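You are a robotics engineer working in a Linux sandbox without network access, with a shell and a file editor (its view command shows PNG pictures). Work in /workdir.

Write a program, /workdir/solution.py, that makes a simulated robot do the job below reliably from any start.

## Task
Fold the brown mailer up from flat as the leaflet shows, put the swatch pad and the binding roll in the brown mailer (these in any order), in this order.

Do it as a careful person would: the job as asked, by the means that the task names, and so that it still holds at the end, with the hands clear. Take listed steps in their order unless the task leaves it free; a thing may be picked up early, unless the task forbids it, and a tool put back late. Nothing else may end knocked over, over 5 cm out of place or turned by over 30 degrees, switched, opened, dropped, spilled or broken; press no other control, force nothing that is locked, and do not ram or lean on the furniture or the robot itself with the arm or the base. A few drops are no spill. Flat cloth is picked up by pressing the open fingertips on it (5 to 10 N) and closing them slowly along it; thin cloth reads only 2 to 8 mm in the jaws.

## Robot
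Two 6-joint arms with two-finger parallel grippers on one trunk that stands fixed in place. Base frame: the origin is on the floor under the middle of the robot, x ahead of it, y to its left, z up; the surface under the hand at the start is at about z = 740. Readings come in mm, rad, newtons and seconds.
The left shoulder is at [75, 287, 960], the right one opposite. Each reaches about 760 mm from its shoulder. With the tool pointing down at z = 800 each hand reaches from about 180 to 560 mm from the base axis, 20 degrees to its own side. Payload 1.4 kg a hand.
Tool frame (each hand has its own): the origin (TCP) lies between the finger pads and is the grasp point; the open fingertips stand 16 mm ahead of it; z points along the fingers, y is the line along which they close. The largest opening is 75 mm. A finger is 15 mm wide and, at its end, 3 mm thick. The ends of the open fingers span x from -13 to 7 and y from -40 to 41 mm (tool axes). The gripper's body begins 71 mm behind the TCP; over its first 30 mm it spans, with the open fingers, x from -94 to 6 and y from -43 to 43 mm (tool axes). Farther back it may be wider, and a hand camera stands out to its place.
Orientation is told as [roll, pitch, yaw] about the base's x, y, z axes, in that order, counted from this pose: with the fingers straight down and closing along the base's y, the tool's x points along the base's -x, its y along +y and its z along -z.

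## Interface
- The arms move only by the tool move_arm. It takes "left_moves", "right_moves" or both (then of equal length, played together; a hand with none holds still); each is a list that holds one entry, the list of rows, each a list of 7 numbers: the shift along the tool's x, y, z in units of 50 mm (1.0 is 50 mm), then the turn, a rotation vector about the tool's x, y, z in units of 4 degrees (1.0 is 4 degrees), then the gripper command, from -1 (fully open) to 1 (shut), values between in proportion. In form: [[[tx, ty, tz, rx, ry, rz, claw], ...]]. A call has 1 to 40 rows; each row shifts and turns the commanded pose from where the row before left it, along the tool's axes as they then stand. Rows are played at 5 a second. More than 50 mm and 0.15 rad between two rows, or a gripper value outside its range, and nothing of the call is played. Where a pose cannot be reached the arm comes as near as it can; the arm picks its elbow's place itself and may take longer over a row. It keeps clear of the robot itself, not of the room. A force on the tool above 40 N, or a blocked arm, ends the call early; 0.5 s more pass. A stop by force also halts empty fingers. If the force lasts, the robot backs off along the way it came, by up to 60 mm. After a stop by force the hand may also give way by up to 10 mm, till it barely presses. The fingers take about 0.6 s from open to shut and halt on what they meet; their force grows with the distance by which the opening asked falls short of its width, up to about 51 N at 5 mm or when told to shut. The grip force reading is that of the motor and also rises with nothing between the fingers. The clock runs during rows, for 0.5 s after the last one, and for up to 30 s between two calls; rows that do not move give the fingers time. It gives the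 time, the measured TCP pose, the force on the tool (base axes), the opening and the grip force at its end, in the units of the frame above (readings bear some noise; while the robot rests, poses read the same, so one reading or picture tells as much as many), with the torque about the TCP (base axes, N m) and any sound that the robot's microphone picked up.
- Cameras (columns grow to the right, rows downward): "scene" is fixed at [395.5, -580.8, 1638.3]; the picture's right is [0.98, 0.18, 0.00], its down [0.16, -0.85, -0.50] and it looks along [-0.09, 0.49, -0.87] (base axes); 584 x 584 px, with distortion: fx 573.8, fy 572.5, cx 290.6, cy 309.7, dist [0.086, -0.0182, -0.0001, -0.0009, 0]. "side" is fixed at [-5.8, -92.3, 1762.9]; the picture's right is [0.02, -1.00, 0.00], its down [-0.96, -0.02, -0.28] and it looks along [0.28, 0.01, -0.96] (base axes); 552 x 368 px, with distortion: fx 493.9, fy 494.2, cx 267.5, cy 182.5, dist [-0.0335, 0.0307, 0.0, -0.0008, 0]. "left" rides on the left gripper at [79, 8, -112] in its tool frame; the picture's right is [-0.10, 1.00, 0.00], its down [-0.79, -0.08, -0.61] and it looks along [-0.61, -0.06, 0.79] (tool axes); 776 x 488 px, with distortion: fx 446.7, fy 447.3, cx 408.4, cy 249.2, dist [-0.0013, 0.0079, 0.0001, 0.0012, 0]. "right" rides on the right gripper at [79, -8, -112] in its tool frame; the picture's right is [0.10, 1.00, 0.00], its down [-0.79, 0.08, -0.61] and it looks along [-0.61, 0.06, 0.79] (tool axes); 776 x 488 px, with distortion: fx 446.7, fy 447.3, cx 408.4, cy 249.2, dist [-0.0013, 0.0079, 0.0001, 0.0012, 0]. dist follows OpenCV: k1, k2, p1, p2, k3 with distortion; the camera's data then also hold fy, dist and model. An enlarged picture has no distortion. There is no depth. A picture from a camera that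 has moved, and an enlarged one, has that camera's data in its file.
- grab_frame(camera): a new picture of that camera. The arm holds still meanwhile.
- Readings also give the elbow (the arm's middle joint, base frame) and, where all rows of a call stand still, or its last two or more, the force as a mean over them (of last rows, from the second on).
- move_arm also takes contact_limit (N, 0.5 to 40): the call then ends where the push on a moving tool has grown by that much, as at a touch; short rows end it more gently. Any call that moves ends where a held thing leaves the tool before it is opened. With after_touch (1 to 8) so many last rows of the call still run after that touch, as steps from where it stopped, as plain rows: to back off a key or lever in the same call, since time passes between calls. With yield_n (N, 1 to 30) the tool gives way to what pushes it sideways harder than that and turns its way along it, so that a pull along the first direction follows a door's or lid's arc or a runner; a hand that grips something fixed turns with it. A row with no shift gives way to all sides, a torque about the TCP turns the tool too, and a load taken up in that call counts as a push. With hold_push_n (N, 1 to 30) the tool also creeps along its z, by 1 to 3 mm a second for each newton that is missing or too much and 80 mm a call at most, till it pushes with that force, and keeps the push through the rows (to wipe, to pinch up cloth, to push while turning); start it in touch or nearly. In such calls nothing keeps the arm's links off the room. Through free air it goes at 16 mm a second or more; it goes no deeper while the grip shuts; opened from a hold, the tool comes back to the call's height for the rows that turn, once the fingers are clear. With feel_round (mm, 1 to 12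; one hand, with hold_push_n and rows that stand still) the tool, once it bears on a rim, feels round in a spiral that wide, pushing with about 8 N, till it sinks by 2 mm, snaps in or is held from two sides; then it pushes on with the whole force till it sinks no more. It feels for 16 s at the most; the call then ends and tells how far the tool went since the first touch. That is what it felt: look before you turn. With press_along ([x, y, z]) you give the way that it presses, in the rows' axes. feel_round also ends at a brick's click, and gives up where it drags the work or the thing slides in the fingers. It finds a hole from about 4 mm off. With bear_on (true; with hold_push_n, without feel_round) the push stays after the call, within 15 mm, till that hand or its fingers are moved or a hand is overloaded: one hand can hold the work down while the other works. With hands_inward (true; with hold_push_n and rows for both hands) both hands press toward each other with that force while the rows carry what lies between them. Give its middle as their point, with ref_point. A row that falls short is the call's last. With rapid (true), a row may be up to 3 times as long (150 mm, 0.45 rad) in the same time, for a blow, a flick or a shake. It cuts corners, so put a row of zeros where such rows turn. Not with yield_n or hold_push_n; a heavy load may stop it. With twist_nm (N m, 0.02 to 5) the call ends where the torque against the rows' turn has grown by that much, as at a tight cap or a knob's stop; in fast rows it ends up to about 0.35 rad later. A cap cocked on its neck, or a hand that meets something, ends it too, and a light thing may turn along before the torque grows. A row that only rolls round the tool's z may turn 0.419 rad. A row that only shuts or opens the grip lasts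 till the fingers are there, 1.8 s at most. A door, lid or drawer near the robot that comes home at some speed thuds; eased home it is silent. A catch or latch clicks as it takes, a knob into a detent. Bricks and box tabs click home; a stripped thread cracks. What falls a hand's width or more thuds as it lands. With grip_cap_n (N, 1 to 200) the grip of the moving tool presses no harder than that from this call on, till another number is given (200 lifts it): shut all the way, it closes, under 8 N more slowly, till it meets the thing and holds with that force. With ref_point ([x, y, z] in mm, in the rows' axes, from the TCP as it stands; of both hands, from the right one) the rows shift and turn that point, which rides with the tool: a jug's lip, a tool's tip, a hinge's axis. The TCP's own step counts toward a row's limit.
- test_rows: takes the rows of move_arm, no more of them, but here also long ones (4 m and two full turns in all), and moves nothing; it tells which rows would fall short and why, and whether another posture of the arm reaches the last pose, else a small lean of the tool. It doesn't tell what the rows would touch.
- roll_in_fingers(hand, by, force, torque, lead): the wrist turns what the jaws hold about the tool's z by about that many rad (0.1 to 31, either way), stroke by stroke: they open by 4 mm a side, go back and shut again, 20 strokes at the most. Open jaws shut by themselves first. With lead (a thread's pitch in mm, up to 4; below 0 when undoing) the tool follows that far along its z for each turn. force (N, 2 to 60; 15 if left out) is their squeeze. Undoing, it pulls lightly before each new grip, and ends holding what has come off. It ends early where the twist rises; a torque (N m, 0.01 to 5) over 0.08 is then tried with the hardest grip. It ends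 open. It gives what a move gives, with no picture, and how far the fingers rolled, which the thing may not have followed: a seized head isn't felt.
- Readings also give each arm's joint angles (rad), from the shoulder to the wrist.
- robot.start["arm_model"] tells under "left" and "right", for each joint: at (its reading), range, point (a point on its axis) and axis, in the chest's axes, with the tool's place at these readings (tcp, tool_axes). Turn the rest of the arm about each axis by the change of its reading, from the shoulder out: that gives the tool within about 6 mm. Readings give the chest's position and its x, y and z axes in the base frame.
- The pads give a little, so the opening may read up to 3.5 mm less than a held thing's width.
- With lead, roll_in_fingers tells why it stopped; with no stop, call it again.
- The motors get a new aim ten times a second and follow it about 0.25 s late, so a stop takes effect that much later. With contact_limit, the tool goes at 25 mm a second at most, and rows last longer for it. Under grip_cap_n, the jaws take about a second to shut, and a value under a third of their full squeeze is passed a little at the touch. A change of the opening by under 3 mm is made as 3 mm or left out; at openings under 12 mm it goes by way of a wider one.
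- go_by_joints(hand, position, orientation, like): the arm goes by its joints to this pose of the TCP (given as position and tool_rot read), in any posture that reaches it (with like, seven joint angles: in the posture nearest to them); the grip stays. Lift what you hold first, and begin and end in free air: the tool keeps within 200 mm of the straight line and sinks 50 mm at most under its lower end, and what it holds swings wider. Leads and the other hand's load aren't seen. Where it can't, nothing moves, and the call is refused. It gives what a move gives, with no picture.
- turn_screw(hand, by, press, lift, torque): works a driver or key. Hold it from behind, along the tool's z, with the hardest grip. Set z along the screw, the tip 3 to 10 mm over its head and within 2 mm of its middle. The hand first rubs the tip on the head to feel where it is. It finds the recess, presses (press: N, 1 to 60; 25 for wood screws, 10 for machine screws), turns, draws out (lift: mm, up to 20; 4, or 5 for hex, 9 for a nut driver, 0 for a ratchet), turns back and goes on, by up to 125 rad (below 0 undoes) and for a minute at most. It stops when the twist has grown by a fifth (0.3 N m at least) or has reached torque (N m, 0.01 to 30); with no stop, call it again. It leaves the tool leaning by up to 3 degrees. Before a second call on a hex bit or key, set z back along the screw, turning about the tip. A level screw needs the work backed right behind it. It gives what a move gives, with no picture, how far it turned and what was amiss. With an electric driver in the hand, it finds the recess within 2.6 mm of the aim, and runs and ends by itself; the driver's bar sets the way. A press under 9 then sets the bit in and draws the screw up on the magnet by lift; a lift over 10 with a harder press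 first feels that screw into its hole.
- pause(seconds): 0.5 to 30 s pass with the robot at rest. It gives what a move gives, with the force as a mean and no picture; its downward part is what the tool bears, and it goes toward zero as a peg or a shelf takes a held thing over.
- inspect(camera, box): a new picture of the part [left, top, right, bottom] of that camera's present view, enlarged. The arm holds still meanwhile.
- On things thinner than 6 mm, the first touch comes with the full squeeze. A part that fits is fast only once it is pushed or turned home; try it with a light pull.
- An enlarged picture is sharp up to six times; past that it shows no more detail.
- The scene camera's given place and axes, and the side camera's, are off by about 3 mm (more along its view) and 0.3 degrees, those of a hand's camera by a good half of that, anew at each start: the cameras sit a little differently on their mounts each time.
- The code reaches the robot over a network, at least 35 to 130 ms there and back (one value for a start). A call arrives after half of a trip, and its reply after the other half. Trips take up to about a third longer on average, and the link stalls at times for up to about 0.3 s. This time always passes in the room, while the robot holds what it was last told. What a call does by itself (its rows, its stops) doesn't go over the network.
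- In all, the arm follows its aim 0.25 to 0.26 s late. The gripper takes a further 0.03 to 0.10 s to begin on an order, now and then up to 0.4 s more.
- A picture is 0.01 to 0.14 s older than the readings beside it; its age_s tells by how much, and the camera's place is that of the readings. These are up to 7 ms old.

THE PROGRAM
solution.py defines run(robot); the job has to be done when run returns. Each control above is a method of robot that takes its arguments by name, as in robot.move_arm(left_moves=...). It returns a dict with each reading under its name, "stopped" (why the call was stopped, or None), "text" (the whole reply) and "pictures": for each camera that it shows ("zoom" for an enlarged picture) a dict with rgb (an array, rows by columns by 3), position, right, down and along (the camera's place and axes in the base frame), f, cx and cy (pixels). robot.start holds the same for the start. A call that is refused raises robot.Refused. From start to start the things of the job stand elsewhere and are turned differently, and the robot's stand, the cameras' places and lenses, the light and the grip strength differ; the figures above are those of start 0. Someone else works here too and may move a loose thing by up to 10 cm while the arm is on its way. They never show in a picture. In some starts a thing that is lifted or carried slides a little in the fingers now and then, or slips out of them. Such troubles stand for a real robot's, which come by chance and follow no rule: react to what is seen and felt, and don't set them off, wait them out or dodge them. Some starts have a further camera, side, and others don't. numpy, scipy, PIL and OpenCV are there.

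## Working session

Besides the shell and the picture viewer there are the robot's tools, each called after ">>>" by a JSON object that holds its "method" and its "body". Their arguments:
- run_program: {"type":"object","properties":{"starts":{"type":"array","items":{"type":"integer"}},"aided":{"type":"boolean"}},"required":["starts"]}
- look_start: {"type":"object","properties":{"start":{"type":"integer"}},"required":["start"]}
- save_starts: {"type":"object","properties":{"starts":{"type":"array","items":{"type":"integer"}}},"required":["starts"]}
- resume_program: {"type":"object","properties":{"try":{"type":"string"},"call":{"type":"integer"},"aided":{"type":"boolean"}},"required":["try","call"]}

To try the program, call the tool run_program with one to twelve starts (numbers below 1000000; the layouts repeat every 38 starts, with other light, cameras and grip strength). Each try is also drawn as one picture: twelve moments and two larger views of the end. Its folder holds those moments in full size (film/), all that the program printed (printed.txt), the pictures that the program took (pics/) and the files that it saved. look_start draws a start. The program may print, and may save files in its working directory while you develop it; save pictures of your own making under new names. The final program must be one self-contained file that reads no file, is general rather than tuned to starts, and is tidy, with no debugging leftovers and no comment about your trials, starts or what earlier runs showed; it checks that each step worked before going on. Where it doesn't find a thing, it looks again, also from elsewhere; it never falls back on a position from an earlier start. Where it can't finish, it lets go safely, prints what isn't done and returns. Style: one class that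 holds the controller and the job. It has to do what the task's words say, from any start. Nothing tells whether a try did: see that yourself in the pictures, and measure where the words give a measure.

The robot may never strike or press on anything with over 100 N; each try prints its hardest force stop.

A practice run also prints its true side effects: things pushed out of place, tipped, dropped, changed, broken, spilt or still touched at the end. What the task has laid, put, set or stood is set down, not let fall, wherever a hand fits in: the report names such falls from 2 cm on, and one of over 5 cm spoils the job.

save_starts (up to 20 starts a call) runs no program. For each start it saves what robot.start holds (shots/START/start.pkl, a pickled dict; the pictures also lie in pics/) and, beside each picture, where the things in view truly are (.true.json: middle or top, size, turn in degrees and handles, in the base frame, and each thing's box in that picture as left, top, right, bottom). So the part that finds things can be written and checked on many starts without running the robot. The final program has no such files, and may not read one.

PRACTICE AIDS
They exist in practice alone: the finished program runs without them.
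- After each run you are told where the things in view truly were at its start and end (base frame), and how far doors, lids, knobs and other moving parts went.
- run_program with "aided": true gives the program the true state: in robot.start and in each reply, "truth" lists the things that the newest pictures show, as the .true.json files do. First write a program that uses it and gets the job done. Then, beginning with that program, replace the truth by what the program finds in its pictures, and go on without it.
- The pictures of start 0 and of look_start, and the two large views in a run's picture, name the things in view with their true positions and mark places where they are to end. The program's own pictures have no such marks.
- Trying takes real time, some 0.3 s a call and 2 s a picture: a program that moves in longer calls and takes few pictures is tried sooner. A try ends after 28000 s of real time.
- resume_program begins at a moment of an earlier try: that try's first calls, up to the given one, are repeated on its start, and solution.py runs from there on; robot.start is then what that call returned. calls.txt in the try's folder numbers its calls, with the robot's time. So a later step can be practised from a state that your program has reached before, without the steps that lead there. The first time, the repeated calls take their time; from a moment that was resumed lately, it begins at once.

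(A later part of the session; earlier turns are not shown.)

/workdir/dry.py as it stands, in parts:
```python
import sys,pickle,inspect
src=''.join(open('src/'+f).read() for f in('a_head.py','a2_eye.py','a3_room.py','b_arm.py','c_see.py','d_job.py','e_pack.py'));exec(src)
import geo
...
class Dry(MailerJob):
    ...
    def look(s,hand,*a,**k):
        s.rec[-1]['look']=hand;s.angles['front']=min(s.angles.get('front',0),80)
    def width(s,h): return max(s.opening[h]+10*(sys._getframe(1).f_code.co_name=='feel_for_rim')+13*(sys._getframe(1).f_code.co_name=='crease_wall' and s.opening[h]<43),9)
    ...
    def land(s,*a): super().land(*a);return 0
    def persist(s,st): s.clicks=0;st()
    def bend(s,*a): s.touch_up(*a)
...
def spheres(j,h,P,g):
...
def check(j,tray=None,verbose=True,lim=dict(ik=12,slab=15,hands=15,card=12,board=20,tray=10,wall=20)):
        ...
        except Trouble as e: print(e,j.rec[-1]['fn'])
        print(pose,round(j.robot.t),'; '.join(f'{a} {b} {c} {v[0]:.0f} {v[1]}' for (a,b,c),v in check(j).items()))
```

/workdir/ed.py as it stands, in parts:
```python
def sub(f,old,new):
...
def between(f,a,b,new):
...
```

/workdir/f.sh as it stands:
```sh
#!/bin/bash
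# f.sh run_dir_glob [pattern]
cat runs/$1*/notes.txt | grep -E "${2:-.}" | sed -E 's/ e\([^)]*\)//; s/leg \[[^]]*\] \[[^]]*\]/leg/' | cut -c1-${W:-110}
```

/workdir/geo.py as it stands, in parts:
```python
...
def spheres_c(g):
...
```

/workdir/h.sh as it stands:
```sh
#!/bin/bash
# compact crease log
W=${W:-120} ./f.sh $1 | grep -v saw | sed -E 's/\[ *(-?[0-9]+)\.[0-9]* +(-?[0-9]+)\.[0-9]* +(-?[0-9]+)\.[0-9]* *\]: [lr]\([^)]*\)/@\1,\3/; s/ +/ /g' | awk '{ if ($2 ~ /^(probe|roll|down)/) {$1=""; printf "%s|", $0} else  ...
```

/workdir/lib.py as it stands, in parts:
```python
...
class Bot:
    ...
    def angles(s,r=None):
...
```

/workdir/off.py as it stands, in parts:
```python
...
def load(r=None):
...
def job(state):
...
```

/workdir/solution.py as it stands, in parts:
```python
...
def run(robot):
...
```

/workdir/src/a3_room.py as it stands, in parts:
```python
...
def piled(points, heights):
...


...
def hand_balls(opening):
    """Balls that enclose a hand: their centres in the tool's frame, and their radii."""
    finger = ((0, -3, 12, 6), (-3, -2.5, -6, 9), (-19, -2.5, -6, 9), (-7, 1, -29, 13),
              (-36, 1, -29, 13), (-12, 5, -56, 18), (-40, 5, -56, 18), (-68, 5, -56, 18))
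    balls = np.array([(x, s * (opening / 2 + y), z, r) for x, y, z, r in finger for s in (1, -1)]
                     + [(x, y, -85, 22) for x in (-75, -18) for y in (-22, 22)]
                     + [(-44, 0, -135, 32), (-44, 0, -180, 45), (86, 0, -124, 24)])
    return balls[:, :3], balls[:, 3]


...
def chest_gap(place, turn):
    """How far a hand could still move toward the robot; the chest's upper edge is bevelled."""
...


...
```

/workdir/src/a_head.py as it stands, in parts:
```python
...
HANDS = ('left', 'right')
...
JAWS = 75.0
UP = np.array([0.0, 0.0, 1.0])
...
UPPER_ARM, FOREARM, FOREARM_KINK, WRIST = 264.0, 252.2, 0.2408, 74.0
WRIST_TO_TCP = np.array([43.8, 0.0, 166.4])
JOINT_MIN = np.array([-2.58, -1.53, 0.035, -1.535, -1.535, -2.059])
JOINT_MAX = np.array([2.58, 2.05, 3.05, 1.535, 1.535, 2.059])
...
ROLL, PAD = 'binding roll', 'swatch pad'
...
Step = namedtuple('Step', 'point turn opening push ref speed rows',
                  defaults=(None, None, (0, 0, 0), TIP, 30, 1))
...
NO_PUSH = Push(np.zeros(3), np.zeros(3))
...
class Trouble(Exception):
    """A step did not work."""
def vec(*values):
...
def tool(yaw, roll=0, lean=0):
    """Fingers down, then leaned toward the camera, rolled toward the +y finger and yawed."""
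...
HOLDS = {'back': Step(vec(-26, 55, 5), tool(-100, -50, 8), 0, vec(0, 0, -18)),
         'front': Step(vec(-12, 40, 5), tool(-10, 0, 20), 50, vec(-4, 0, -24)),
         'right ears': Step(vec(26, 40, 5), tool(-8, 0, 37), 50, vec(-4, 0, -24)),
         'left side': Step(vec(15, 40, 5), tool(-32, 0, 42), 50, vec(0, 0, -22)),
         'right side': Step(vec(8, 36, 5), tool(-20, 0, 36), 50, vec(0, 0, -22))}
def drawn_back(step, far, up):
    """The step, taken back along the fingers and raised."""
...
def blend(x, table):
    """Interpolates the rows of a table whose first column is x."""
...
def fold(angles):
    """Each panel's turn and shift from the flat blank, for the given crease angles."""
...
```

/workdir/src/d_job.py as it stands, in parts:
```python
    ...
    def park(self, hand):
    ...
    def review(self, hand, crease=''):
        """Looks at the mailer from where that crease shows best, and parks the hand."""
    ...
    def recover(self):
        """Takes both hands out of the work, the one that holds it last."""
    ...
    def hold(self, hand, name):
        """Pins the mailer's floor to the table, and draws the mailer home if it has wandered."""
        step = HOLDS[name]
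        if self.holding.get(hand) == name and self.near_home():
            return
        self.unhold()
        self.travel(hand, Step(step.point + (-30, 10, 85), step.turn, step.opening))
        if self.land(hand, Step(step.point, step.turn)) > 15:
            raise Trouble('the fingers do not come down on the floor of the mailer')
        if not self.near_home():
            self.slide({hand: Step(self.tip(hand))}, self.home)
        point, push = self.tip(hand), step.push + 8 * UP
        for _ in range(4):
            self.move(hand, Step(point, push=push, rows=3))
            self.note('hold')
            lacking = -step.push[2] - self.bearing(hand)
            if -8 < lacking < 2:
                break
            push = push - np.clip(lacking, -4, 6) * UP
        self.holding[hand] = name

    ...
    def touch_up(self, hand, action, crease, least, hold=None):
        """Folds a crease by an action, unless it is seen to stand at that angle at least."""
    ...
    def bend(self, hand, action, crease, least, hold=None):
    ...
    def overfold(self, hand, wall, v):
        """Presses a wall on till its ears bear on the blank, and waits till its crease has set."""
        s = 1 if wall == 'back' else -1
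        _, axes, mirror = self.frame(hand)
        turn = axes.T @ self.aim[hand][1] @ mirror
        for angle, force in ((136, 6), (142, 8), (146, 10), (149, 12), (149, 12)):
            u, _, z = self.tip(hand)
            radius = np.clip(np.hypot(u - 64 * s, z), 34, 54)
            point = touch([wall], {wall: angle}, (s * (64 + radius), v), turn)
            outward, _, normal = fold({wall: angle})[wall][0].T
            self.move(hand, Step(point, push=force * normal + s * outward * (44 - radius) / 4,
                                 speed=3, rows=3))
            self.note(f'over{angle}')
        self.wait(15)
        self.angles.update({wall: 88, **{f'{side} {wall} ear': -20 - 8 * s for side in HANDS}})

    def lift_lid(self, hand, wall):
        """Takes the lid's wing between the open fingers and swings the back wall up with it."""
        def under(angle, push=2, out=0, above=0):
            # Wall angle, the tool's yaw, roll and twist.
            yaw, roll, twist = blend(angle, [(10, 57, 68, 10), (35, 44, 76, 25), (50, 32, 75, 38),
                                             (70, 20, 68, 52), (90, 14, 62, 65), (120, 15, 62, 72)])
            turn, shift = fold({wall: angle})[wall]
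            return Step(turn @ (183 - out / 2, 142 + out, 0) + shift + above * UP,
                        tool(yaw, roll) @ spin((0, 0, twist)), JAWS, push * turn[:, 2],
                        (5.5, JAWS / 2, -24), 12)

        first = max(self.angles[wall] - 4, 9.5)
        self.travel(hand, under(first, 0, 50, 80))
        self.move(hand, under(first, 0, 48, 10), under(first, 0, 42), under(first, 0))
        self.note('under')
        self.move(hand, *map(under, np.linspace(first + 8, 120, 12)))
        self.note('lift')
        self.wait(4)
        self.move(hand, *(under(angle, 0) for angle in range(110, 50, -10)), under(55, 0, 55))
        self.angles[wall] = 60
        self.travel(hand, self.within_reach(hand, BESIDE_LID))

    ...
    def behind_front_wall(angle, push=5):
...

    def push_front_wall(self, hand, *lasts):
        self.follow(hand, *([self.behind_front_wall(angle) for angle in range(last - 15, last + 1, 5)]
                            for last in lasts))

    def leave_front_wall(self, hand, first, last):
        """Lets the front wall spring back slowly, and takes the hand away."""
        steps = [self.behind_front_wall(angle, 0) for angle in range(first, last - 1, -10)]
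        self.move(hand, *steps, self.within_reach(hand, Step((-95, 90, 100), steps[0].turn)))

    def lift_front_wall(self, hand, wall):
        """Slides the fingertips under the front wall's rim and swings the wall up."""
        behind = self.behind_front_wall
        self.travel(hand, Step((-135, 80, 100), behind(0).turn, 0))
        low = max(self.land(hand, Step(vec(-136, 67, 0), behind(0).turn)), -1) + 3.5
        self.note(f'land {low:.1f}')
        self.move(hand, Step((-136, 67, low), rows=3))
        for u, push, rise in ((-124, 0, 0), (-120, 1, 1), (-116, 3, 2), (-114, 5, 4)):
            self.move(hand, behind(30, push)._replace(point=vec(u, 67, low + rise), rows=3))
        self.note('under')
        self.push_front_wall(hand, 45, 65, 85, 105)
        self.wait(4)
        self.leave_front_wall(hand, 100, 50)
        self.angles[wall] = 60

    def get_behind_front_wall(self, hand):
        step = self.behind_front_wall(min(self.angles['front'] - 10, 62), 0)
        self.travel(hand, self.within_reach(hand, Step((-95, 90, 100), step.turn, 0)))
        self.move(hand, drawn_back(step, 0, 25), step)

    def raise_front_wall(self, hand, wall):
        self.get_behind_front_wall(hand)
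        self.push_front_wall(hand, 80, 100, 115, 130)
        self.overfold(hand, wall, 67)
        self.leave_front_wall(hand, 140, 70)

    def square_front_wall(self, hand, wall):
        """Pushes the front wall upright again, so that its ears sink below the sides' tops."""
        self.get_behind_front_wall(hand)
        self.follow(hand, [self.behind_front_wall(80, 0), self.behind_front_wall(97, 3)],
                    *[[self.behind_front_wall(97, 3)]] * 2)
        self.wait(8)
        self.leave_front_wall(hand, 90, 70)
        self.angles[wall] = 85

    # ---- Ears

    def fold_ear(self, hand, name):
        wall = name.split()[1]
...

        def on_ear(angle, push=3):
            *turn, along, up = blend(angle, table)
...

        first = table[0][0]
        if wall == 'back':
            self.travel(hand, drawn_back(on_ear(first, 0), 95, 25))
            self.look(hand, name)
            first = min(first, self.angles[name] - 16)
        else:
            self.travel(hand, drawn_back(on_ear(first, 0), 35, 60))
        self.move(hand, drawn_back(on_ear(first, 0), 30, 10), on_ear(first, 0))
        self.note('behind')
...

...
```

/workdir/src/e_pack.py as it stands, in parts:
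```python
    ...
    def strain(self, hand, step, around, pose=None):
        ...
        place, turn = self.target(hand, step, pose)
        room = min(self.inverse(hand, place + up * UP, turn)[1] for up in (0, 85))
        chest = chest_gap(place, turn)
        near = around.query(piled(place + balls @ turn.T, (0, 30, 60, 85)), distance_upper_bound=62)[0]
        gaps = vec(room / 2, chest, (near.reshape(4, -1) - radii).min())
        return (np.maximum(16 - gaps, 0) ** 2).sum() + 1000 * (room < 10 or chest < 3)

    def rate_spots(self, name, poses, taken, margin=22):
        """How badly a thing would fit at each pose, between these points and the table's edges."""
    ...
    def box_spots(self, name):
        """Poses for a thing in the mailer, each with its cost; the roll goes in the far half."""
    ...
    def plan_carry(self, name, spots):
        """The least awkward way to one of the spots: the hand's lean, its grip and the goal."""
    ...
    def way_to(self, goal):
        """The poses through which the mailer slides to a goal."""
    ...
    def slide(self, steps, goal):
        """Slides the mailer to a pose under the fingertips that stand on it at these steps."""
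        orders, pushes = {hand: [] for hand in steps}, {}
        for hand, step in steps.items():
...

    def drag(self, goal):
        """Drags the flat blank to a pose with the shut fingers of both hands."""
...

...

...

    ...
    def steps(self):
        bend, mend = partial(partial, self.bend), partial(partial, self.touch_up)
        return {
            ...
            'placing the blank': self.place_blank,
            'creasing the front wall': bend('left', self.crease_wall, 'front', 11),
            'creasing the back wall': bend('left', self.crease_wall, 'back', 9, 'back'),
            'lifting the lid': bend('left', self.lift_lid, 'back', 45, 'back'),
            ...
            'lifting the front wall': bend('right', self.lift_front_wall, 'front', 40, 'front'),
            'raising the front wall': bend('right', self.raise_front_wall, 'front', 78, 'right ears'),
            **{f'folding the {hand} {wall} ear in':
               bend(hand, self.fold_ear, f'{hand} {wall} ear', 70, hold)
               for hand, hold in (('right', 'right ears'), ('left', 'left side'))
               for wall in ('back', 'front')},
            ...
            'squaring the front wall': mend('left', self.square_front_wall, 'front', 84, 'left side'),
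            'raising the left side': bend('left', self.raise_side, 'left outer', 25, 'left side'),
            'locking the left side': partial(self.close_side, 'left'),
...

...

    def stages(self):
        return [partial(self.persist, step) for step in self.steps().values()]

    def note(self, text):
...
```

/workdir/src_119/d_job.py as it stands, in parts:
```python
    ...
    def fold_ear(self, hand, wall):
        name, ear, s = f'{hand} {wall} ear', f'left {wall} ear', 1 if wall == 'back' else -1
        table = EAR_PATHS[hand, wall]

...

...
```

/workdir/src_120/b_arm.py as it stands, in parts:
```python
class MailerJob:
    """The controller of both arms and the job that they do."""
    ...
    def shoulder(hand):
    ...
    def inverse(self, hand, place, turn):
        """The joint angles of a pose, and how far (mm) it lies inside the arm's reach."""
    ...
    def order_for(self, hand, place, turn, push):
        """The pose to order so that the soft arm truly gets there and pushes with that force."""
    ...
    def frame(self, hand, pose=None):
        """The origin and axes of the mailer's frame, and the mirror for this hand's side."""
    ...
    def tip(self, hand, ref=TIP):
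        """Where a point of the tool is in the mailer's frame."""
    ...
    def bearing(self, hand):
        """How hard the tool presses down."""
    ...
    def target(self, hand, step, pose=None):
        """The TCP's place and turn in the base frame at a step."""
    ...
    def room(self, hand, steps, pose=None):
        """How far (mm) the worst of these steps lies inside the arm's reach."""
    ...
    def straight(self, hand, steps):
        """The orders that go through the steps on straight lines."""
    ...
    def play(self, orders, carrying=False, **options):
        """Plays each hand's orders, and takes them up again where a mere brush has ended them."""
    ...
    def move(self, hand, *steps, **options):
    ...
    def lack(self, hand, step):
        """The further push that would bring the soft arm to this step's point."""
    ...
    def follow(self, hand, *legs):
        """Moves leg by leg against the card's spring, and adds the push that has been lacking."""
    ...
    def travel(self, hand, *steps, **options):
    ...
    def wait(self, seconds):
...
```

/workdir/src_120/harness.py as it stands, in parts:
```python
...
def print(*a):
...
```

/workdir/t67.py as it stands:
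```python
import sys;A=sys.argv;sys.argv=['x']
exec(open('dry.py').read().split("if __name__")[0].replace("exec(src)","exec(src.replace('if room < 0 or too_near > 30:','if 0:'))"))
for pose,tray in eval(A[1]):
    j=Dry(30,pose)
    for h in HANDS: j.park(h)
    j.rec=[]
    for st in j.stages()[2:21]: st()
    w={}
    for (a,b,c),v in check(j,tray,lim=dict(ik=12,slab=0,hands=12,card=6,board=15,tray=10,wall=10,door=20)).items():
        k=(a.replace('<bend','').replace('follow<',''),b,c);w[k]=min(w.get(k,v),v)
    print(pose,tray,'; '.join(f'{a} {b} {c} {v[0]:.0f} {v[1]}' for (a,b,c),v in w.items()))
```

```bash
cd /workdir; for r in runs/120_* runs/123_*; do echo -n "$r: "; awk '/== stage 2/,/== stage 4/' $r/notes.txt | grep -oE "(front|back):[-0-9]+/[-0-9]+" | sed 's/front:/F/;s/back:/B/' | uniq | tr '\n' ' '; echo; done; awk '/== stage 2/,/== stage 3/' runs/123_start11/notes.txt > /tmp/n.txt; mkdir -p runs/zz; cp /tmp/n.txt runs/zz/notes.txt; ./h.sh zz | cut -c1-900; rm -r runs/zz
```

```text
runs/120_start0: F0/0 F5/7 F18/19 B0/-0 B11/12 
runs/120_start11: F-0/0 F18/19 B0/-0 B13/14 
runs/120_start20: F-1/0 F16/16 B0/-0 B0/0 B3/3 
runs/120_start28: F2/0 F17/18 B-0/-0 B14/14 
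runs/120_start31: F-0/0 F9/9 F7/9 F20/21 B0/-0 B-0/-0 B2/4 B3/4 B11/11 
runs/120_start5: F0/0 F4/5 F16/17 B0/-0 B12/13 
runs/123_start0: F-0/0 F17/18 B-0/-0 B12/12 
runs/123_start11: F-1/0 F0/-0 F0/0 F5/0 F0/0 F11/12 F20/21 B0/-0 B13/14 
runs/123_start13: F0/0 F5/8 F11/13 B0/-0 B10/11 
runs/123_start20: F-2/0 F-1/0 F5/7 F6/7 F19/20 B0/-0 B15/15 
runs/123_start22: F0/0 F1/4 F2/4 F14/16 B-0/-0 B5/7 B7/9 B10/11 
runs/123_start28: F-0/0 F3/7 F4/7 F20/20 B-0/-0 B12/13 
runs/123_start31: F-1/0 F17/18 B0/-0 B11/12 
runs/123_start5: F-0/0 F7/8 F6/8 F17/18 B-0/-0 B10/12 
== stage 2 at 200.5
[201] look29 n194 a0.98 front:-1/0: l(-70,219,149) F(-1,0,0) g0/36 
[205] look30 n70 a0.94 : l(-90,62,87) F(2,-1,-1) g70/0 
 down 2 @-58,5 F(-3,-2,25) g70/0| probe2.5 @-59,5 F(-3,-1,25) g54/0 M[-2 -3 0]| probe1.2 @-60,5 F(-1,0,19) g54/0 M[-2 -3 0]| probe-0.1 @-62,5 F(-1,-2,22) g55/5 M[-3 -3 0]| probe-1.4 @-66,5 F(1,-2,22) g55/3 M[-4 -3 0]| probe-2.7 @-68,5 F(3,-3,29) g54/0 M[-5 -3 0]| probe-4.0 @-70,4 F(2,-3,29) g53/0 M[-5 -3 0]| probe-5.3 @-71,5 F(1,-2,32) g53/0 M[-5 -3 0]|
[228] TROUBLE a move ended early (stopped in row 4 (left hand): the force on the tool passed its limit at 46 N (the read
[236] look31 n208 a0.96 : l(-72,224,146) F(-1,1,1) g53/0 
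[237] look32 n204 a0.96 front:0/-0: l(-73,224,145) F(1,1,0) g53/0 
[241] look33 n62 a0.96 : l(-96,64,82) F(-1,-1,0) g70/0 
 down 3 @-63,4 F(-1,-4,24) g70/0| down 3 @-58,4 F(-3,-3,27) g72/0| probe2.9 @-60,4 F(-1,-4,16) g54/0| probe1.6 @-60,4 F(-2,-2,16) g54/0|
[258] TROUBLE a move ended early (stopped in row 2 (left hand): the force on the tool passed its limit at 40 N (the read
[266] look34 n164 a0.97 : r(-69,219,149) F(2,-1,0) g0/35 
[267] look35 n240 a0.96 front:0/0: l(-73,219,149) F(1,0,0) g54/0 
[271] look36 n70 a0.94 : l(-89,62,87) F(1,1,0) g71/0 
 down 3 @-56,5 F(-3,-1,21) g71/0| probe2.9 @-57,5 F(-1,-2,21) g54/0 M[-2 -2 0]| probe1.6 @-58,5 F(-1,0,21) g54/0 M[-2 -3 0]| probe0.3 @-59,5 F(0,-1,24) g57/7 M[-3 -3 0]|
[285] TROUBLE a move ended early (stopped in row 2 (left hand): the force on the tool passed its limit at 40 N (the read
[292] look37 n228 a0.96 : l(-68,222,148) F(0,-1,0) g54/0 
[293] look38 n224 a0.96 front:0/0: l(-70,221,147) F(1,1,1) g54/0 
[297] look39 n70 a0.95 : l(-90,62,85) F(-2,0,0) g71/0 
 down 3 @-58,5 F(-3,-3,24) g71/0| probe2.7 @-60,5 F(-1,-2,16) g54/0| probe1.4 @-61,5 F(-1,0,19) g53/0| probe0.1 @-61,5 F(-2,-1,19) g54/0 M[-3 -2 0]| probe-1.2 @-61,5 F(-3,-1,19) g62/8 M[-3 -2 1]| probe-2.5 @-61,4 F(-4,-4,25) g62/8| roll-2 @-64,4 F(-10,-5,30) g62/15| roll2 @-50,5 F(-3,1,7) g48/9 M[25 -5 0]| roll7 @-54,5 F(-2,0,12) g42/0 M[27 -6 0]|
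[329] look40 n184 a0.95 front:5/0: l(-97,221,147) F(0,1,0) g75/0 
[329] TROUBLE the crease of the front panel does not stay folded: l(-97,221,147) F(0,1,0) g75/0 
[333] look41 n156 a0.97 : r(-73,221,151) F(-3,2,-1) g0/35 
[334] look42 n232 a0.97 front:0/0: l(-70,217,147) F(-1,0,-1) g75/0 
[338] look43 n67 a0.95 : l(-89,62,85) F(-2,0,1) g71/0 
 down 3 @-58,5 F(-1,0,18) g71/0| probe2.8 @-59,5 F(0,-2,24) g54/0| probe1.5 @-59,5 F(-1,-1,20) g54/0| probe0.2 @-60,5 F(-3,-1,26) g55/0| probe-1.1 @-59,5 F(-4,-2,26) g63/12| probe-2.4 @-59,4 F(-3,-2,26) g63/13 M[-3 -2 0]| roll-2 @-62,4 F(-8,0,24) g63/13 M[-3 -2 0]| roll2 @-63,5 F(-9,0,28) g63/12 front=5 M[-3 -2 0]| roll7 @-63,5 F(-8,-1,26) g63/14 front=10| roll11 @-63,6 F(-8,-2,24) g63/15 front=15| roll16 @-65,6 F(-8,-1,23) g62/15 front=20| roll20 @-66,7 F(-6,-2,28) g62/15 front=25| roll25 @-69,8 F(-7,-2,24) g58/11 front=29| roll29 @-73,10 F(-6,-1,25) g54/15 front=31| roll34 @-74,10 F(-4,-1,29) g54/14 front=35| roll38 @-74,11 F(-2,-1,24) g40/0 front=12|
[381] look44 n229 a0.97 front:11/12: l(-74,219,148) F(2,0,0) g75/0 
[381] TROUBLE the crease of the front panel does not stay folded: l(-74,219,148) F(2,0,0) g75/0 
[385] look45 n234 a0.97 : l(-73,219,148) F(-1,0,-1) g75/0 
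[386] look46 n231 a0.97 front:11/12: l(-71,219,148) F(-2,-1,0) g75/0 
[390] look47 n66 a0.96 : l(-74,62,89) F(2,-1,0) g70/0 
 down 12 @-59,5 F(-1,0,21) g70/0| probe12.3 @-60,6 F(-1,0,18) g52/0 M[-1 -3 0]| probe11.0 @-61,5 F(-1,0,21) g53/0 M[-2 -3 0]| probe9.7 @-62,5 F(-2,-3,26) g63/13 M[-3 -3 0]| probe8.4 @-62,6 F(-2,-1,20) g63/13 M[-3 -3 0]| probe7.1 @-62,5 F(-3,-1,24) g63/12 M[-4 -3 0]| probe5.8 @-62,5 F(-3,-2,24) g63/13 M[-4 -3 0]| probe4.5 @-62,5 F(-3,-1,27) g63/13 M[-4 -3 0]| roll4 @-64,5 F(-5,-2,25) g63/14 M[-4 -3 0]| roll9 @-65,5 F(-7,-1,26) g62/12 front=18 M[-4 -3 0]| roll13 @-66,6 F(-6,-1,23) g62/14 front=23 M[-4 -3 0]| roll18 @-67,7 F(-6,-1,25) g62/14 front=28 M[-4 -3 0]| roll22 @-69,8 F(-5,0,27) g59/14 front=32 M[-4 -3 0]| roll27 @-74,9 F(-5,-1,22) g54/14 front=35 M[-4 -3 0]| roll31 @-76,10 F(-6,-1,29) g54/15 front=39 M[-4 -3 0]| roll36 @-75,11 F(-5,-1,27) g54/15 front=44 M[-4 -3 0]|
[433] look48 n233 a0.97 front:20/21: l(-69,222,148) F(1,1,0) g75/0 front=21 
== stage 3 at 433.4
== stage 20 at 1611.4
[1614] look107 n155 a0.98 : r(-71,219,148) F(-1,2,0) g75/0 
[1620] 160,64: r(-9,163,62) F(-2,1,0) g13/0 Ro=47 
[1622] 128,82: r(-13,131,80) F(-3,2,0) g13/0 Ro=71 
[1624] 101,89: r(-12,101,91) F(-1,3,0) g13/0 Rt=18 Ro=89 
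[1625] 86,85: r(-11,86,84) F(-1,3,2) g13/0 Ri=10 Rt=35 Ro=90 
[1626] 76,77: r(-11,77,76) F(-2,3,3) g13/0 Ri=11 Rt=55 
[1628] 93,75: r(-9,95,73) F(4,-3,2) g13/0 Rt=74 Ro=74 
[1629] 107,68: r(-10,115,63) F(1,0,2) g13/0 Rt=95 Ro=50 
[1630] 119,58: r(-11,131,54) F(2,-1,2) g13/0 Rt=105 Ro=31 
[1631] 129,47: r(-11,139,44) F(1,-1,2) g13/0 Rt=112 Ro=18 
[1637] held: r(-11,140,44) F(1,0,2) g13/0 Ri=9 
[1638] 145,62: r(-11,152,59) F(2,-3,-1) g13/0 Ri=2 Rt=72 Ro=34 
[1640] 175,70: r(-11,181,67) F(2,-1,0) g13/0 Rt=65 
[1644] 150,66: r(-10,172,40) F(-2,1,2) g66/0 
[1645] 122,74: r(-10,142,50) F(0,1,1) g63/0 Rt=69 Ro=53 
[1647] 104,77: r(-10,121,57) F(-1,1,0) g57/0 Rt=71 Ro=64 
[1648] 86,76: r(-11,100,61) F(-1,1,0) g50/0 Rt=76 Ro=72 
[1650] 68,70: r(-11,84,59) F(0,3,-1) g44/1 Rt=73 Ro=90 
[1651] 67,59: r(-12,84,50) F(-1,2,1) g44/0 Ri=4 Rt=94 Ro=89 
[1652] 69,43: r(-12,86,39) F(-2,3,5) g35/2 Ri=24 Rt=100 Ro=90 
[1654] 73,30: r(-10,87,31) F(-3,3,4) g32/1 Ri=41 
[1655] 85,23: r(-8,93,27) F(0,-3,7) g22/4 Ri=59 
[1659] pinch: r(-10,92,26) F(-3,5,12) g18/41 Ri=82 Rt=83 
[1666] TROUBLE a move ended early (stopped in row 1 (left hand): the force on the tool passed its limit at 40 N (the rea
[1680] look108 n163 a0.81 : l(-58,214,151) F(0,1,0) g50/0 Ri=106 Rt=70 M[-3 1 0] 
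[1688] hold: l(4,39,8) F(2,-2,14) g50/0 
[1690] hold: l(2,40,8) F(0,-1,20) g50/0 
[1690] look109 n142 a0.95 : r(-67,219,147) F(5,-3,0) g22/0 
[1695] 150,66: r(-10,169,42) F(-1,0,1) g66/0 
[1698] 122,74: r(-9,138,53) F(-1,0,0) g63/0 
[1699] 104,77: r(-10,117,60) F(-1,1,0) g57/0 
[1700] 86,76: r(-11,94,64) F(-1,1,-1) g50/0 
[1702] 68,70: r(-11,85,59) F(-2,4,2) g44/1 
[1703] 67,59: r(-11,86,49) F(-1,3,1) g44/1 Ri=61 Rt=66 Ro=87 
[1705] 69,43: r(-11,87,37) F(-3,3,1) g37/1 Ri=63 Rt=70 
[1706] 73,30: r(-10,88,31) F(2,-2,2) g33/0 Ri=69 Rt=77 Ro=89 
[1707] 85,23: r(-8,94,24) F(2,-3,0) g22/0 Ri=77 Rt=86 
[1712] pinch: r(-14,97,16) F(2,0,4) g8/51 Ri=111 Rt=69 
[1717] regrip: r(-13,98,16) F(0,0,0) g9/24 
[1718] slide26: r(-18,99,9) F(-2,2,26) g9/26 Ri=101 Rt=80 
[1733] press14: r(-9,93,61) F(0,0,16) g0/40 Ri=86 Rt=94 
[1735] press22: r(-12,93,57) F(-3,2,24) g0/40 
[1739] look110 n158 a0.95 : r(-70,217,150) F(1,-2,0) g0/40 front=89 
== stage 21 at 1739.4
[1745] TROUBLE a move ended early (stopped in row 10 (left hand): the force on the tool passed its limit at 40 N (the re
[1753] look111 n216 a0.98 : l(-71,191,152) F(0,1,1) g50/0 
[1764] slid: l(11,37,9) F(2,4,10) g51/0 M[12 5 4] 
[1765] slid: l(10,35,9) F(0,5,10) g51/0 M[11 2 4] 
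[1766] slid: l(11,35,8) F(-1,5,14) g51/1 M[11 2 4] 
[1768] hold: l(12,35,9) F(-4,1,24) g51/1 M[11 2 4] 
[1770] slid: l(7,33,8) F(-4,1,16) g50/0 M[7 2 1] 
[1772] slid: l(12,34,8) F(-3,-1,8) g50/0 M[12 2 1] 
[1773] slid: l(13,34,8) F(-5,1,9) g50/0 M[12 2 1] 
[1778] look112 n210 a0.96 : l(-75,216,151) F(-1,-1,0) g50/0 M[ 3 -2 0] 
[1781] look113 n210 a0.99 : r(-74,217,153) F(-2,1,0) g0/39 M[1 2 0] 
== stage 22 at 1781.0
[1781] plan 127 [29, (105, 0, 21), array([404.2, 156. , 56.6])]: r(-74,217,153) F(-2,1,0) g0/39 M[1 2 0] 
[1792] at: r(-162,109,11) F(-1,-1,1) g75/0 M[1 2 0] 
[1797] grip: r(-161,108,11) F(0,0,0) g0/37 M[1 2 0] 
[1797] TROUBLE the binding roll is not between the fingers: r(-161,108,11) F(0,0,0) g0/37 M[1 2 0] 
[1817] plan 127 [29, (90, 0, 21), array([404.2, 156. , 56.6])]: r(-173,200,168) F(-2,2,0) g75/0 
[1827] at: r(-133,172,11) F(1,0,0) g75/0 M[1 2 0] 
[1829] grip: r(-132,172,11) F(0,0,1) g53/25 M[1 2 0] 
[1835] over: r(-5,-46,97) F(1,-3,0) g53/25 
 down 3: r(-4,-44,16) F(2,-1,7) g53/25|
== stage 23 at 1848.0
[1848] plan 54 [29, (0, 0, 21), array([425. , 84.7, 11.6])]: r(-25,-25,103) F(4,-4,0) g65/0 lid=-2 M[ 1 3 -1] 
[1861] at: r(-155,12,9) F(-1,0,1) g74/0 M[ 1 3 -1] 
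[1864] grip: r(-155,12,8) F(-1,-1,-1) g52/25 M[ 1 3 -1] 
[1870] over: r(1,35,90) F(-3,3,-1) g52/26 M[ 1 3 -1] 
 down 5: r(6,32,15) F(-2,0,8) g52/25 M[ 5 4 -1]|
== stage 24 at 1882.3
== stage 25 at 1890.6
```

```bash
cd /workdir; cp -r src src_123; cat > e2.py <<'E'
from ed import *
# lid
sub('d_job.py',"""        first = max(self.angles[wall] - 4, 9.5)
        self.travel(hand, under(first, 0, 50, 80))
        self.move(hand, under(first, 0, 48, 10), under(first, 0, 42), under(first, 0))
        self.note('under')
""","""        first = max(self.angles[wall] - 10, 9.5)
        self.travel(hand, under(first, 0, 50, 80))
        above = max(self.land(hand, under(first, 0, 48)) + 3.5, 0)
        self.note(f'land {above:.1f}')
        self.move(hand, under(first, 0, 48, above)._replace(rows=3), under(first, 0, 0, above))
        self.note('under')
""")
# front wall
between('d_job.py','    def lift_front_wall','    def get_behind_front_wall','''    def lift_front_wall(self, hand, wall):
        """Slides one of the open fingertips under the front wall's rim and swings the wall up."""
        def tip_at(u, z, push=(0, 0, 0), **more):
            return Step(vec(u, 67, z), tool(-90, -38, 31), JAWS, vec(*push), (0, -JAWS / 2, 16),
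                        10, **more)

        def under(angle, push=5):
            u, z = blend(angle, [(10, -116, low), (20, -111, low + 5), (35, -103, 23), (52, -91, 35),
                                 (70, -79, 41), (90, -64, 44), (105, -53, 42)])
            return tip_at(u, z, push * fold({wall: max(angle, 45)})[wall][0][:, 2])

        self.travel(hand, tip_at(-130, 90))
        low = max(self.land(hand, tip_at(-134, 0)), -1) + 3
        self.note(f'land {low:.1f}')
        self.move(hand, tip_at(-134, low, rows=3), tip_at(-122, low)._replace(speed=4),
                  under(10, 2)._replace(rows=3))
        self.note('under')
        self.follow(hand, *([under(angle) for angle in range(last - 15, last + 1, 5)]
                            for last in (25, 45, 65, 85, 105)))
        self.wait(4)
        self.move(hand, *(under(angle, 0) for angle in range(100, 49, -10)), tip_at(-112, 50),
                  tip_at(-112, 90))
        self.angles[wall] = 60

''')
between('d_job.py','    def push_front_wall','    def leave_front_wall','')
sub('d_job.py',"""        self.push_front_wall(hand, 80, 100, 115, 130)
""","""        self.follow(hand, *([self.behind_front_wall(last - back) for back in (15, 10, 5, 0)]
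                            for last in (80, 100, 115, 130)))
""")
sub('d_job.py',"""    def leave_front_wall(self, hand, first, last):""","""    def leave_front_wall(self, hand, first):""")
sub('d_job.py',"range(first, last - 1, -10)","range(first, 69, -10)")
sub('d_job.py',"self.leave_front_wall(hand, 140, 70)","self.leave_front_wall(hand, 140)")
sub('d_job.py',"self.leave_front_wall(hand, 90, 70)","self.leave_front_wall(hand, 90)")
# overfold limit
sub('d_job.py',"""            u, _, z = self.tip(hand)
            radius =""","""            u, _, z = self.tip(hand)
            if np.degrees(np.arctan2(z, s * u - 64)) > 143:
                break
            radius =""")
# ears
sub('d_job.py',"""        first = table[0][0]
        if wall == 'back':
            self.travel(hand, drawn_back(on_ear(first, 0), 95, 25))
            self.look(hand, name)
            first = min(first, self.angles[name] - 16)
        else:
            self.travel(hand, drawn_back(on_ear(first, 0), 35, 60))
""","""        if self.angles[wall] < 79:
            (self.square_back_wall if wall == 'back' else self.square_front_wall)(hand, wall)
            self.review(hand, name)
        first = np.clip(self.angles[name] - 16, -52, table[0][0])
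        self.travel(hand, drawn_back(on_ear(first, 0), *((95, 25) if wall == 'back' else (35, 60))))
        if wall == 'back':
            self.look(hand)
""")
# slide
sub('d_job.py',"self.slide({hand: Step(self.tip(hand))}, self.home)","self.slide({hand: Step(self.tip(hand), step.turn)}, self.home)")
between('e_pack.py','        orders, pushes = {hand: []','    def drag(','''        pushes, way = {}, self.way_to(goal)
        for hand, step in steps.items():
            course = self.target(hand, step, goal)[0] - self.target(hand, step)[0]
            pushes[hand] = 3 * course @ self.frame(hand)[1] / max(np.linalg.norm(course), 8) - 8 * UP
        for leg in ([self.pose], *np.array_split(way, len(way) // 4 + 1), [goal] * 3, [goal] * 3):
            orders = {hand: [] for hand in steps}
            for self.pose in leg:
                for hand, step in steps.items():
                    orders[hand] += self.straight(hand, [step._replace(push=pushes[hand])])
            self.play(orders)
            self.note('slid')
            for hand, step in steps.items():
                pushes[hand] += np.clip(self.bearing(hand) - 20, 0, 8) * UP
                if (self.pose == goal).all():
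                    pushes[hand] += np.clip(self.lack(hand, step) * (1, 1, 0), -3, 3)

''')
sub('e_pack.py',"""        room = min(self.inverse(hand, place + up * UP, turn)[1] for up in (0, 85))
        chest = chest_gap(place, turn)
        near = around.query(piled(place + balls @ turn.T, (0, 30, 60, 85)), distance_upper_bound=62)[0]
        gaps = vec(room / 2, chest, (near.reshape(4, -1) - radii).min())
""","""        room = min(self.inverse(hand, place + up * UP, turn)[1] for up in (0, 85))
        chest, flange = chest_gap(place, turn), place - turn @ WRIST_TO_TCP
        outward = (flange - self.shoulder(hand)) * (1, 1, 0)
        centres = np.vstack([place + balls @ turn.T, flange + 25 * outward / np.linalg.norm(outward)])
        near = around.query(piled(centres, (0, 30, 60, 85)), distance_upper_bound=66)[0]
        gaps = vec(room / 2, chest, (near.reshape(4, -1) - (*radii, WRIST_MOTOR)).min())
""")
sub('a3_room.py',"(-44, 0, -135, 32), (-44, 0, -180, 45), (86","(-44, 0, -135, 32), (-44, 0, -180, 40), (86")
sub('a_head.py',"WRIST_TO_TCP = np.array([43.8, 0.0, 166.4])\n","WRIST_TO_TCP, WRIST_MOTOR = np.array([43.8, 0.0, 166.4]), 50.0\n")
between('e_pack.py','    def persist','    def stages','''    def persist(self, step, attempts=10):
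        """Tries a step a few times; after a mishap the hands let go and look afresh."""
        self.clicks = 0
        for attempt in range(attempts):
            try:
                if attempt:
                    self.recover()
                    if self.table is not None:
                        self.review(HANDS[attempt % 2 == 0])
                return step()
            except (Trouble, self.robot.Refused) as trouble:
                self.note(f'TROUBLE {trouble}')
                reason = trouble
        raise Trouble(reason)

    def mend(self, *how):
        """Touches a crease up if that can be done; the job goes on either way."""
        try:
            self.persist(partial(self.touch_up, *how), 2)
        except Trouble:
            self.recover()
            self.review('left')

    def work(self):
        """Does the job's steps in their order, and tells which are left if one fails."""
        steps = self.steps()
        try:
            for name, step in list(steps.items()):
                self.persist(step)
                del steps[name]
        except Trouble as trouble:
            print(f'Stopped: {trouble}. Not done: {"; ".join(steps)}.')
            self.recover()

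''')
sub('e_pack.py',"partial(partial, self.touch_up)","partial(partial, self.mend)")
sub('e_pack.py',"self.crease_wall, 'front', 11)","self.crease_wall, 'front', 10)")
sub('e_pack.py',"self.crease_wall, 'back', 9, 'back')","self.crease_wall, 'back', 8, 'back')")
E
python3 e2.py; sed -i 's/def persist(s,st): s.clicks=0;st()/def persist(s,st,*a): s.clicks=0;st()/' dry.py; python3 t67.py "[((389,127,8),(289,-385)),((384,165,8),(289,-335)),((417,215,10),(339,-235)),((417,60,10),(389,-435)),((428,235,14),(489,-235))]"
```

```text
(389, 127, 8) (289, -385) lift_lid<touch_up l door 4 [205,152,40]M; land<land l door 9 [200,161,29]M; push_back_wall<raise_back_wall l door 1 [183,146,63]M; fold_ear<touch_up r board 3 [109,-131,41]M; fold_ear r board 4 [105,-134,41]M
(384, 165, 8) (289, -335) lift_lid<touch_up l door 14 [205,152,40]M; land<land l door 15 [200,161,29]M; push_back_wall<raise_back_wall l door 8 [183,156,63]F; land<land r slab -4 [-104,-67,17]M; lift_front_wall<touch_up r slab -4 [-104,-67,20]M; fold_ear<touch_up r board 4 [112,-127,41]M; fold_ear r board 6 [105,-134,41]M
(417, 215, 10) (339, -235) fold_ear<touch_up r board 1 [112,-127,41]M; fold_ear r board 6 [105,-134,41]M; fold_ear<touch_up r tray 7 [-103,-138,17]M; fold_ear r tray 5 [-84,-147,20]M
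(417, 60, 10) (389, -435) 
(428, 235, 14) (489, -235) 
```

```bash
cd /workdir; cat > t103.py <<'E'
import sys;A=sys.argv;sys.argv=['x']
exec(open('dry.py').read().split("if __name__")[0])
j=Dry(30,(400,100,9));POSES=[vec(384,127,8),vec(417,60,9),vec(430,235,14),vec(410,130,6),vec(385,170,11)]
for yaw in(-100,-90,-78,-66):
 for roll in(-30,-38):
  o=[]
  for lean in(12,22,31,40):
    S=[Step(vec(u,67,z),tool(yaw,roll,lean),JAWS,0,(0,-JAWS/2,16)) for u,z in((-133,2),(-103,23),(-79,41),(-53,42),(-112,90))]
    ik=min(j.room('right',S,p) for p in POSES);ch=min(chest_gap(*j.target('right',S[0],p)) for p in POSES)
    hs=[];tb=[]
    for p in POSES:
      C2,r2,_=spheres(j,'left',j.target('left',HOLDS['front'],p),50)
      for s in S:
        C,rr,_=spheres(j,'right',j.target('right',s,p),75);hs.append((np.linalg.norm(C[:,None]-C2,axis=2)-rr[:,None]-r2).min())
    C,rr,_=spheres(j,'right',j.target('right',S[0],p),75);far=np.r_[geo.spheres_c(75)[:,2]<-30,[True]*5]
    o.append(f'{lean}: ik{ik:.0f} ch{ch:.0f} h{min(hs):.0f} t{(C[:,2]-rr-740)[far].min():.0f}')
  print(yaw,roll,' | '.join(o))
E
python3 t103.py; python3 - <<'E'
from off import *
for r in('123_0','123_28','123_11','123_20','123_13'):
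    L,S=load(r);j=job(S[6]);P=j.target('right',Step(vec(-134,67,2),tool(-90,-38,31),75,0,(0,-37.5,16)));o=j.order_for('right',*P,NO_PUSH)
    print(r,j.pose,chest_gap(*P),chest_gap(*o),o[0]-P[0])
E
```

```text
-100 -30 12: ik53 ch3 h-8 t39 | 22: ik75 ch4 h0 t36 | 31: ik91 ch6 h13 t33 | 40: ik100 ch10 h28 t29
-100 -38 12: ik82 ch-6 h1 t33 | 22: ik96 ch-7 h11 t31 | 31: ik84 ch-5 h23 t28 | 40: ik78 ch-2 h37 t24
-90 -30 12: ik44 ch13 h-9 t39 | 22: ik73 ch10 h1 t36 | 31: ik95 ch9 h14 t33 | 40: ik90 ch9 h30 t29
-90 -38 12: ik70 ch3 h-4 t33 | 22: ik99 ch-1 h7 t31 | 31: ik83 ch-3 h21 t28 | 40: ik71 ch-3 h36 t24
-78 -30 12: ik30 ch28 h-8 t39 | 22: ik66 ch21 h5 t36 | 31: ik96 ch16 h18 t33 | 40: ik83 ch12 h34 t29
-78 -38 12: ik50 ch18 h-7 t33 | 22: ik87 ch10 h5 t31 | 31: ik88 ch4 h19 t28 | 40: ik69 ch0 h35 t24
-66 -30 12: ik13 ch18 h-5 t39 | 22: ik55 ch24 h7 t36 | 31: ik90 ch27 h23 t33 | 40: ik83 ch19 h38 t29
-66 -38 12: ik26 ch2 h-7 t33 | 22: ik69 ch11 h5 t31 | 31: ik99 ch16 h19 t28 | 40: ik74 ch8 h35 t24
123_0 [379.1 122.1   5.1] -11.53735596014991 0.0 [10.3 12.1  7.5]
123_28 [390.  143.3   7.5] 1.7388597608329803 0.0 [-2.3 11.9  9.1]
123_11 [416.9 199.5   9.9] 31.34363904975811 24.154816906836942 [-5.8  7.3  6.2]
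123_20 [421.5 198.8  11.3] 37.60069544802809 19.815516685335695 [-19.8  20.3  18.3]
123_13 [430.3  66.1   4.7] 39.32350852907976 32.16288071411236 [-4.8 22.5 11.5]
```

```bash
cd /workdir; sed -i 's/tool(-90, -38, 31), JAWS/tool(-78, -35, 34), JAWS/' src/d_job.py; cat > t104.py <<'E'
import sys;A=sys.argv;sys.argv=['x']
exec(open('dry.py').read().split("if __name__")[0].replace("exec(src)","exec(src.replace('if room < 0 or too_near > 30:','if 0:'))").replace(";s.angles['front']=min(s.angles.get('front',0),80)",""))
for pose,tray in [((389,127,8),(289,-385)),((417,215,10),(339,-235)),((417,60,10),(389,-435)),((428,235,14),(489,-235))]:
    j=Dry(30,pose)
    for h in HANDS: j.park(h)
    j.rec=[]
    for hand,hold in(('right','right ears'),('left','left side')):
      for wall in('back','front'):
        j.angles.update({'front':86,'back':86,wall:72,f'{hand} {wall} ear':-36});j.touch_up(hand,j.fold_ear,f'{hand} {wall} ear',70,hold)
    w={}
    for (a,b,c),v in check(j,tray,lim=dict(ik=12,slab=0,hands=12,card=6,board=15,tray=10,wall=10,door=20)).items():
        k=(a.replace('<touch_up','').replace('follow<',''),b,c);w[k]=min(w.get(k,v),v)
    print(pose,tray,'; '.join(f'{a} {b} {c} {v[0]:.0f} {v[1]}' for (a,b,c),v in w.items()))
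E
python3 t104.py
```

```text
(389, 127, 8) (289, -385) push_back_wall<square_back_wall r board -53 [151,-156,103]F; leave_back_wall<square_back_wall r board -36 [127,-168,119]M; fold_ear r board -2 [120,-117,38]M; fold_ear r slab -7 [-127,-138,59]M; push_back_wall<square_back_wall l door 11 [151,156,103]F
(417, 215, 10) (339, -235) push_back_wall<square_back_wall r board -40 [151,-156,103]F; push_back_wall<square_back_wall r ik -42 [75,-100,124]M; square_back_wall r ik -43 [61,-95,116]M; leave_back_wall<square_back_wall r ik -42 [68,-98,120]M; leave_back_wall<square_back_wall r board -23 [127,-168,119]M; fold_ear r board -1 [120,-117,38]M; fold_ear r tray 6 [-72,-148,23]M
(417, 60, 10) (389, -435) push_back_wall<square_back_wall r board 4 [151,-156,103]F
(428, 235, 14) (489, -235) push_back_wall<square_back_wall r ik -78 [75,-100,124]M; square_back_wall r ik -78 [61,-95,116]M; leave_back_wall<square_back_wall r ik -78 [68,-98,120]M
```

```bash
cd /workdir; cat > e3.py <<'E'
from ed import *
sub('d_job.py',"""        if self.angles[wall] < 79:
            (self.square_back_wall if wall == 'back' else self.square_front_wall)(hand, wall)
            self.review(hand, name)
""","")
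sub('d_job.py',"""    # ---- Ears
""","""    def square(self, wall, least):
        action = self.square_back_wall if wall == 'back' else self.square_front_wall
        self.mend('left', action, wall, least, 'left side')

    # ---- Ears

    def turn_ear_in(self, hand, wall, hold):
        if self.angles[wall] < 78:
            self.square(wall, 78)
        self.bend(hand, self.fold_ear, f'{hand} {wall} ear', 70, hold)
""")
between('e_pack.py',"""            **{f'folding the {hand} {wall} ear in':""","""            'raising the left side'""","""            **{f'folding the {hand} {wall} ear in': partial(self.turn_ear_in, hand, wall, hold)
               for hand, hold in (('right', 'right ears'), ('left', 'left side'))
               for wall in ('back', 'front')},
            **{f'squaring the {wall} wall': partial(self.square, wall, 84) for wall in ('back', 'front')},
""")
E
python3 e3.py; cat > final.py <<'E'
"""Builds the final solution.py from src, without the development notes."""
import ast,re,sys
src=''.join(open('src/'+f).read() for f in('a_head.py','a2_eye.py','a3_room.py','b_arm.py','c_see.py','d_job.py','e_pack.py'))
lines=src.split('\n');drop=set()
for n in ast.walk(ast.parse(src)):
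    if isinstance(n,ast.Expr) and isinstance(n.value,ast.Call) and getattr(n.value.func,'attr','') in('note','saw'): drop|=set(range(n.lineno-1,n.end_lineno))
    if isinstance(n,ast.FunctionDef) and n.name in('note','saw','stages'): drop|=set(range(n.lineno-2,n.end_lineno))
out='\n'.join(l for i,l in enumerate(lines) if i not in drop).rstrip()+'\n\n\ndef run(robot):\n    MailerJob(robot).work()\n'
compile(out,'s','exec');open(sys.argv[1] if sys.argv[1:] else 'solution.py','w').write(out)
print(len(out.split('\n')),'lines;',sum(len(l)>100 for l in out.split('\n')),'over 100')
E
python3 final.py /tmp/fin.py; sh b.sh; python3 t67.py "[((389,127,8),(289,-385)),((428,235,14),(489,-235))]"; cat smoke.py | head -30
```

```text
1834 lines; 17 over 100
(389, 127, 8) (289, -385) lift_lid<touch_up l door 4 [205,152,40]M; land<land l door 9 [200,161,29]M; push_back_wall<raise_back_wall l door 1 [183,146,63]M; fold_ear<touch_up r board 3 [109,-131,41]M; fold_ear r board 4 [105,-134,41]M
(428, 235, 14) (489, -235) 
"""smoke.py run stage: runs solution.py against a kinematic fake from that checkpoint; prints the call to resume from"""
import sys,pickle,glob,os,runpy,numpy as np,cv2
from scipy.spatial.transform import Rotation
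R=sys.argv[1].split('_');d=os.path.abspath(glob.glob(f'runs/{int(R[0]):03d}_'+('start'+R[1] if R[1:] else '*'))[0]);S=pickle.load(open(d+'/states.pkl','rb'))[int(sys.argv[2])]
pics=pickle.load(open('shots/25/start.pkl','rb'))['pictures'];FD=np.diag([-1.,1,-1])
class Fake:
    class Refused(Exception): pass
    def __init__(s):
        s.P={h:(p,(S['order'][h]['v'] if isinstance(S['order'][h],dict) else S['order'][h])[1]) for h,p in zip(('left','right'),S['_pos'])};s.g=dict(S['opening']);s.t=S['_clock'];s.start=s.rep()
        if s.t==0: s.start=pickle.load(open('/workdir/shots/25/start.pkl','rb'))
    def rep(s):
        r={'stopped':None,'clock':s.t,'text':'','pictures':{}}
        for h in s.P: r.update({h+'_position':s.P[h][0],h+'_tool_rot':Rotation.from_matrix(s.P[h][1]@FD).as_euler('xyz'),h+'_grip_width':max(s.g[h],9),h+'_finger_force':10,h+'_wrist_force':(0,0,0),h+'_moment':(0,0,0)})
        return r
    def move_arm(s,**k):
        for h in s.P:
            for r in k.get(h+'_moves',[[]])[0]:
                r=np.array(r);assert np.linalg.norm(r[:3])<=1 and np.linalg.norm(r[3:6])*4<=8.59
                p,R=s.P[h];s.P[h]=p+R@r[:3]*50,R@cv2.Rodrigues(np.radians(r[3:6]*4))[0];s.g[h]=(1-r[6])*37.5
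        s.t+=.7+.2*max(len(v[0]) for n,v in k.items() if 'moves' in n);return s.rep()
    def pause(s,seconds): s.t+=seconds;return s.rep()
    def grab_frame(s,camera):
        p=dict(pics[camera if camera in pics else 'scene'])
        if camera in s.P: m=S['mount'][camera];x,R=s.P[camera];A=m[1]@R.T;p.update(position=x+R@m[0],right=A[0],down=A[1],along=A[2])
        return {'pictures':{camera:p},'text':'','stopped':None,'clock':s.t}
os.makedirs('/tmp/smoke',exist_ok=True);os.chdir('/tmp/smoke');open('notes.txt','w').close()
f=Fake();runpy.run_path('/workdir/solution.py')['run'](f);t=open('notes.txt').read()
print(t[t.index('EXC'):][:400] if 'EXC' in t else f'ok {f.t-S["_clock"]:.0f} s, {len(t)} chars')
print('resume',os.path.basename(d),[l.split()[:2] for l in open(d+'/calls.txt') if abs(float(l.split()[1])-S['_clock'])<.7])
```

```bash
cd /workdir; for s in 4 6 21; do timeout 200 python3 smoke.py 123_11 $s | head -1; done
```

```text
EXC Trouble the mailer does not look as it should ['persist:1847']
EXC Trouble the mailer does not look as it should ['persist:1847']
EXC Trouble the mailer does not look as it should ['persist:1847']
```

```bash
cd /workdir; cat > t105.py <<'E'
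import sys;A=sys.argv;sys.argv=['x']
exec(open('dry.py').read().split("if __name__")[0])
j=Dry(30,(400,200,9))
for h in HANDS: j.park(h)
j.hold('left','right side');t=j.robot.t
j.slide({'left':Step(j.tip('left'),HOLDS['right side'].turn)},vec(410,110,12));print(j.pose,j.tip('left'),j.robot.t-t)
j.slide({'left':Step(j.tip('left'))},vec(410,113,12));print(j.pose,j.tip('left'),j.robot.t-t)
E
python3 t105.py; cat > t106.py <<'E'
from off import *
for r in('123_31','123_11','123_13'):
  L,S=load(r)
  for st,name in((22,ROLL),(23,PAD)):
    j=job(S[st]);j.note=print;t=time.time();j.plan_carry(name,j.box_spots(name));print(r,j.pose,round(time.time()-t,1))
E
python3 t106.py
```

```text
[410. 110.  12.] [ 8. 36. -2.] 6.900000000000002
[410. 113.  12.] [ 8. 36. -2.] 11.3
plan 147 [29, (90, 0, 21), array([412.7, 114.8,  87.7])]
123_31 [432.4  68.   12.7] 1.1
plan 62 [21, (0, 0, 21), array([436.5,  36.1,  12.7])]
123_31 [432.4  68.   12.7] 1.6
plan 127 [29, (105, 0, 21), array([404.2, 156. ,  56.6])]
123_11 [421.5 116.6  11.6] 0.6
plan 54 [29, (0, 0, 21), array([425. ,  84.7,  11.6])]
123_11 [421.5 116.6  11.6] 1.1
plan 70 [36, (-45, 0, 21), array([423.6, 110. ,  38.3])]
123_13 [432.7  68.9   8.3] 0.9
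plan 67 [21, (0, 0, 21), array([434.3,  36.8,   8.3])]
123_13 [432.7  68.9   8.3] 1.4
```

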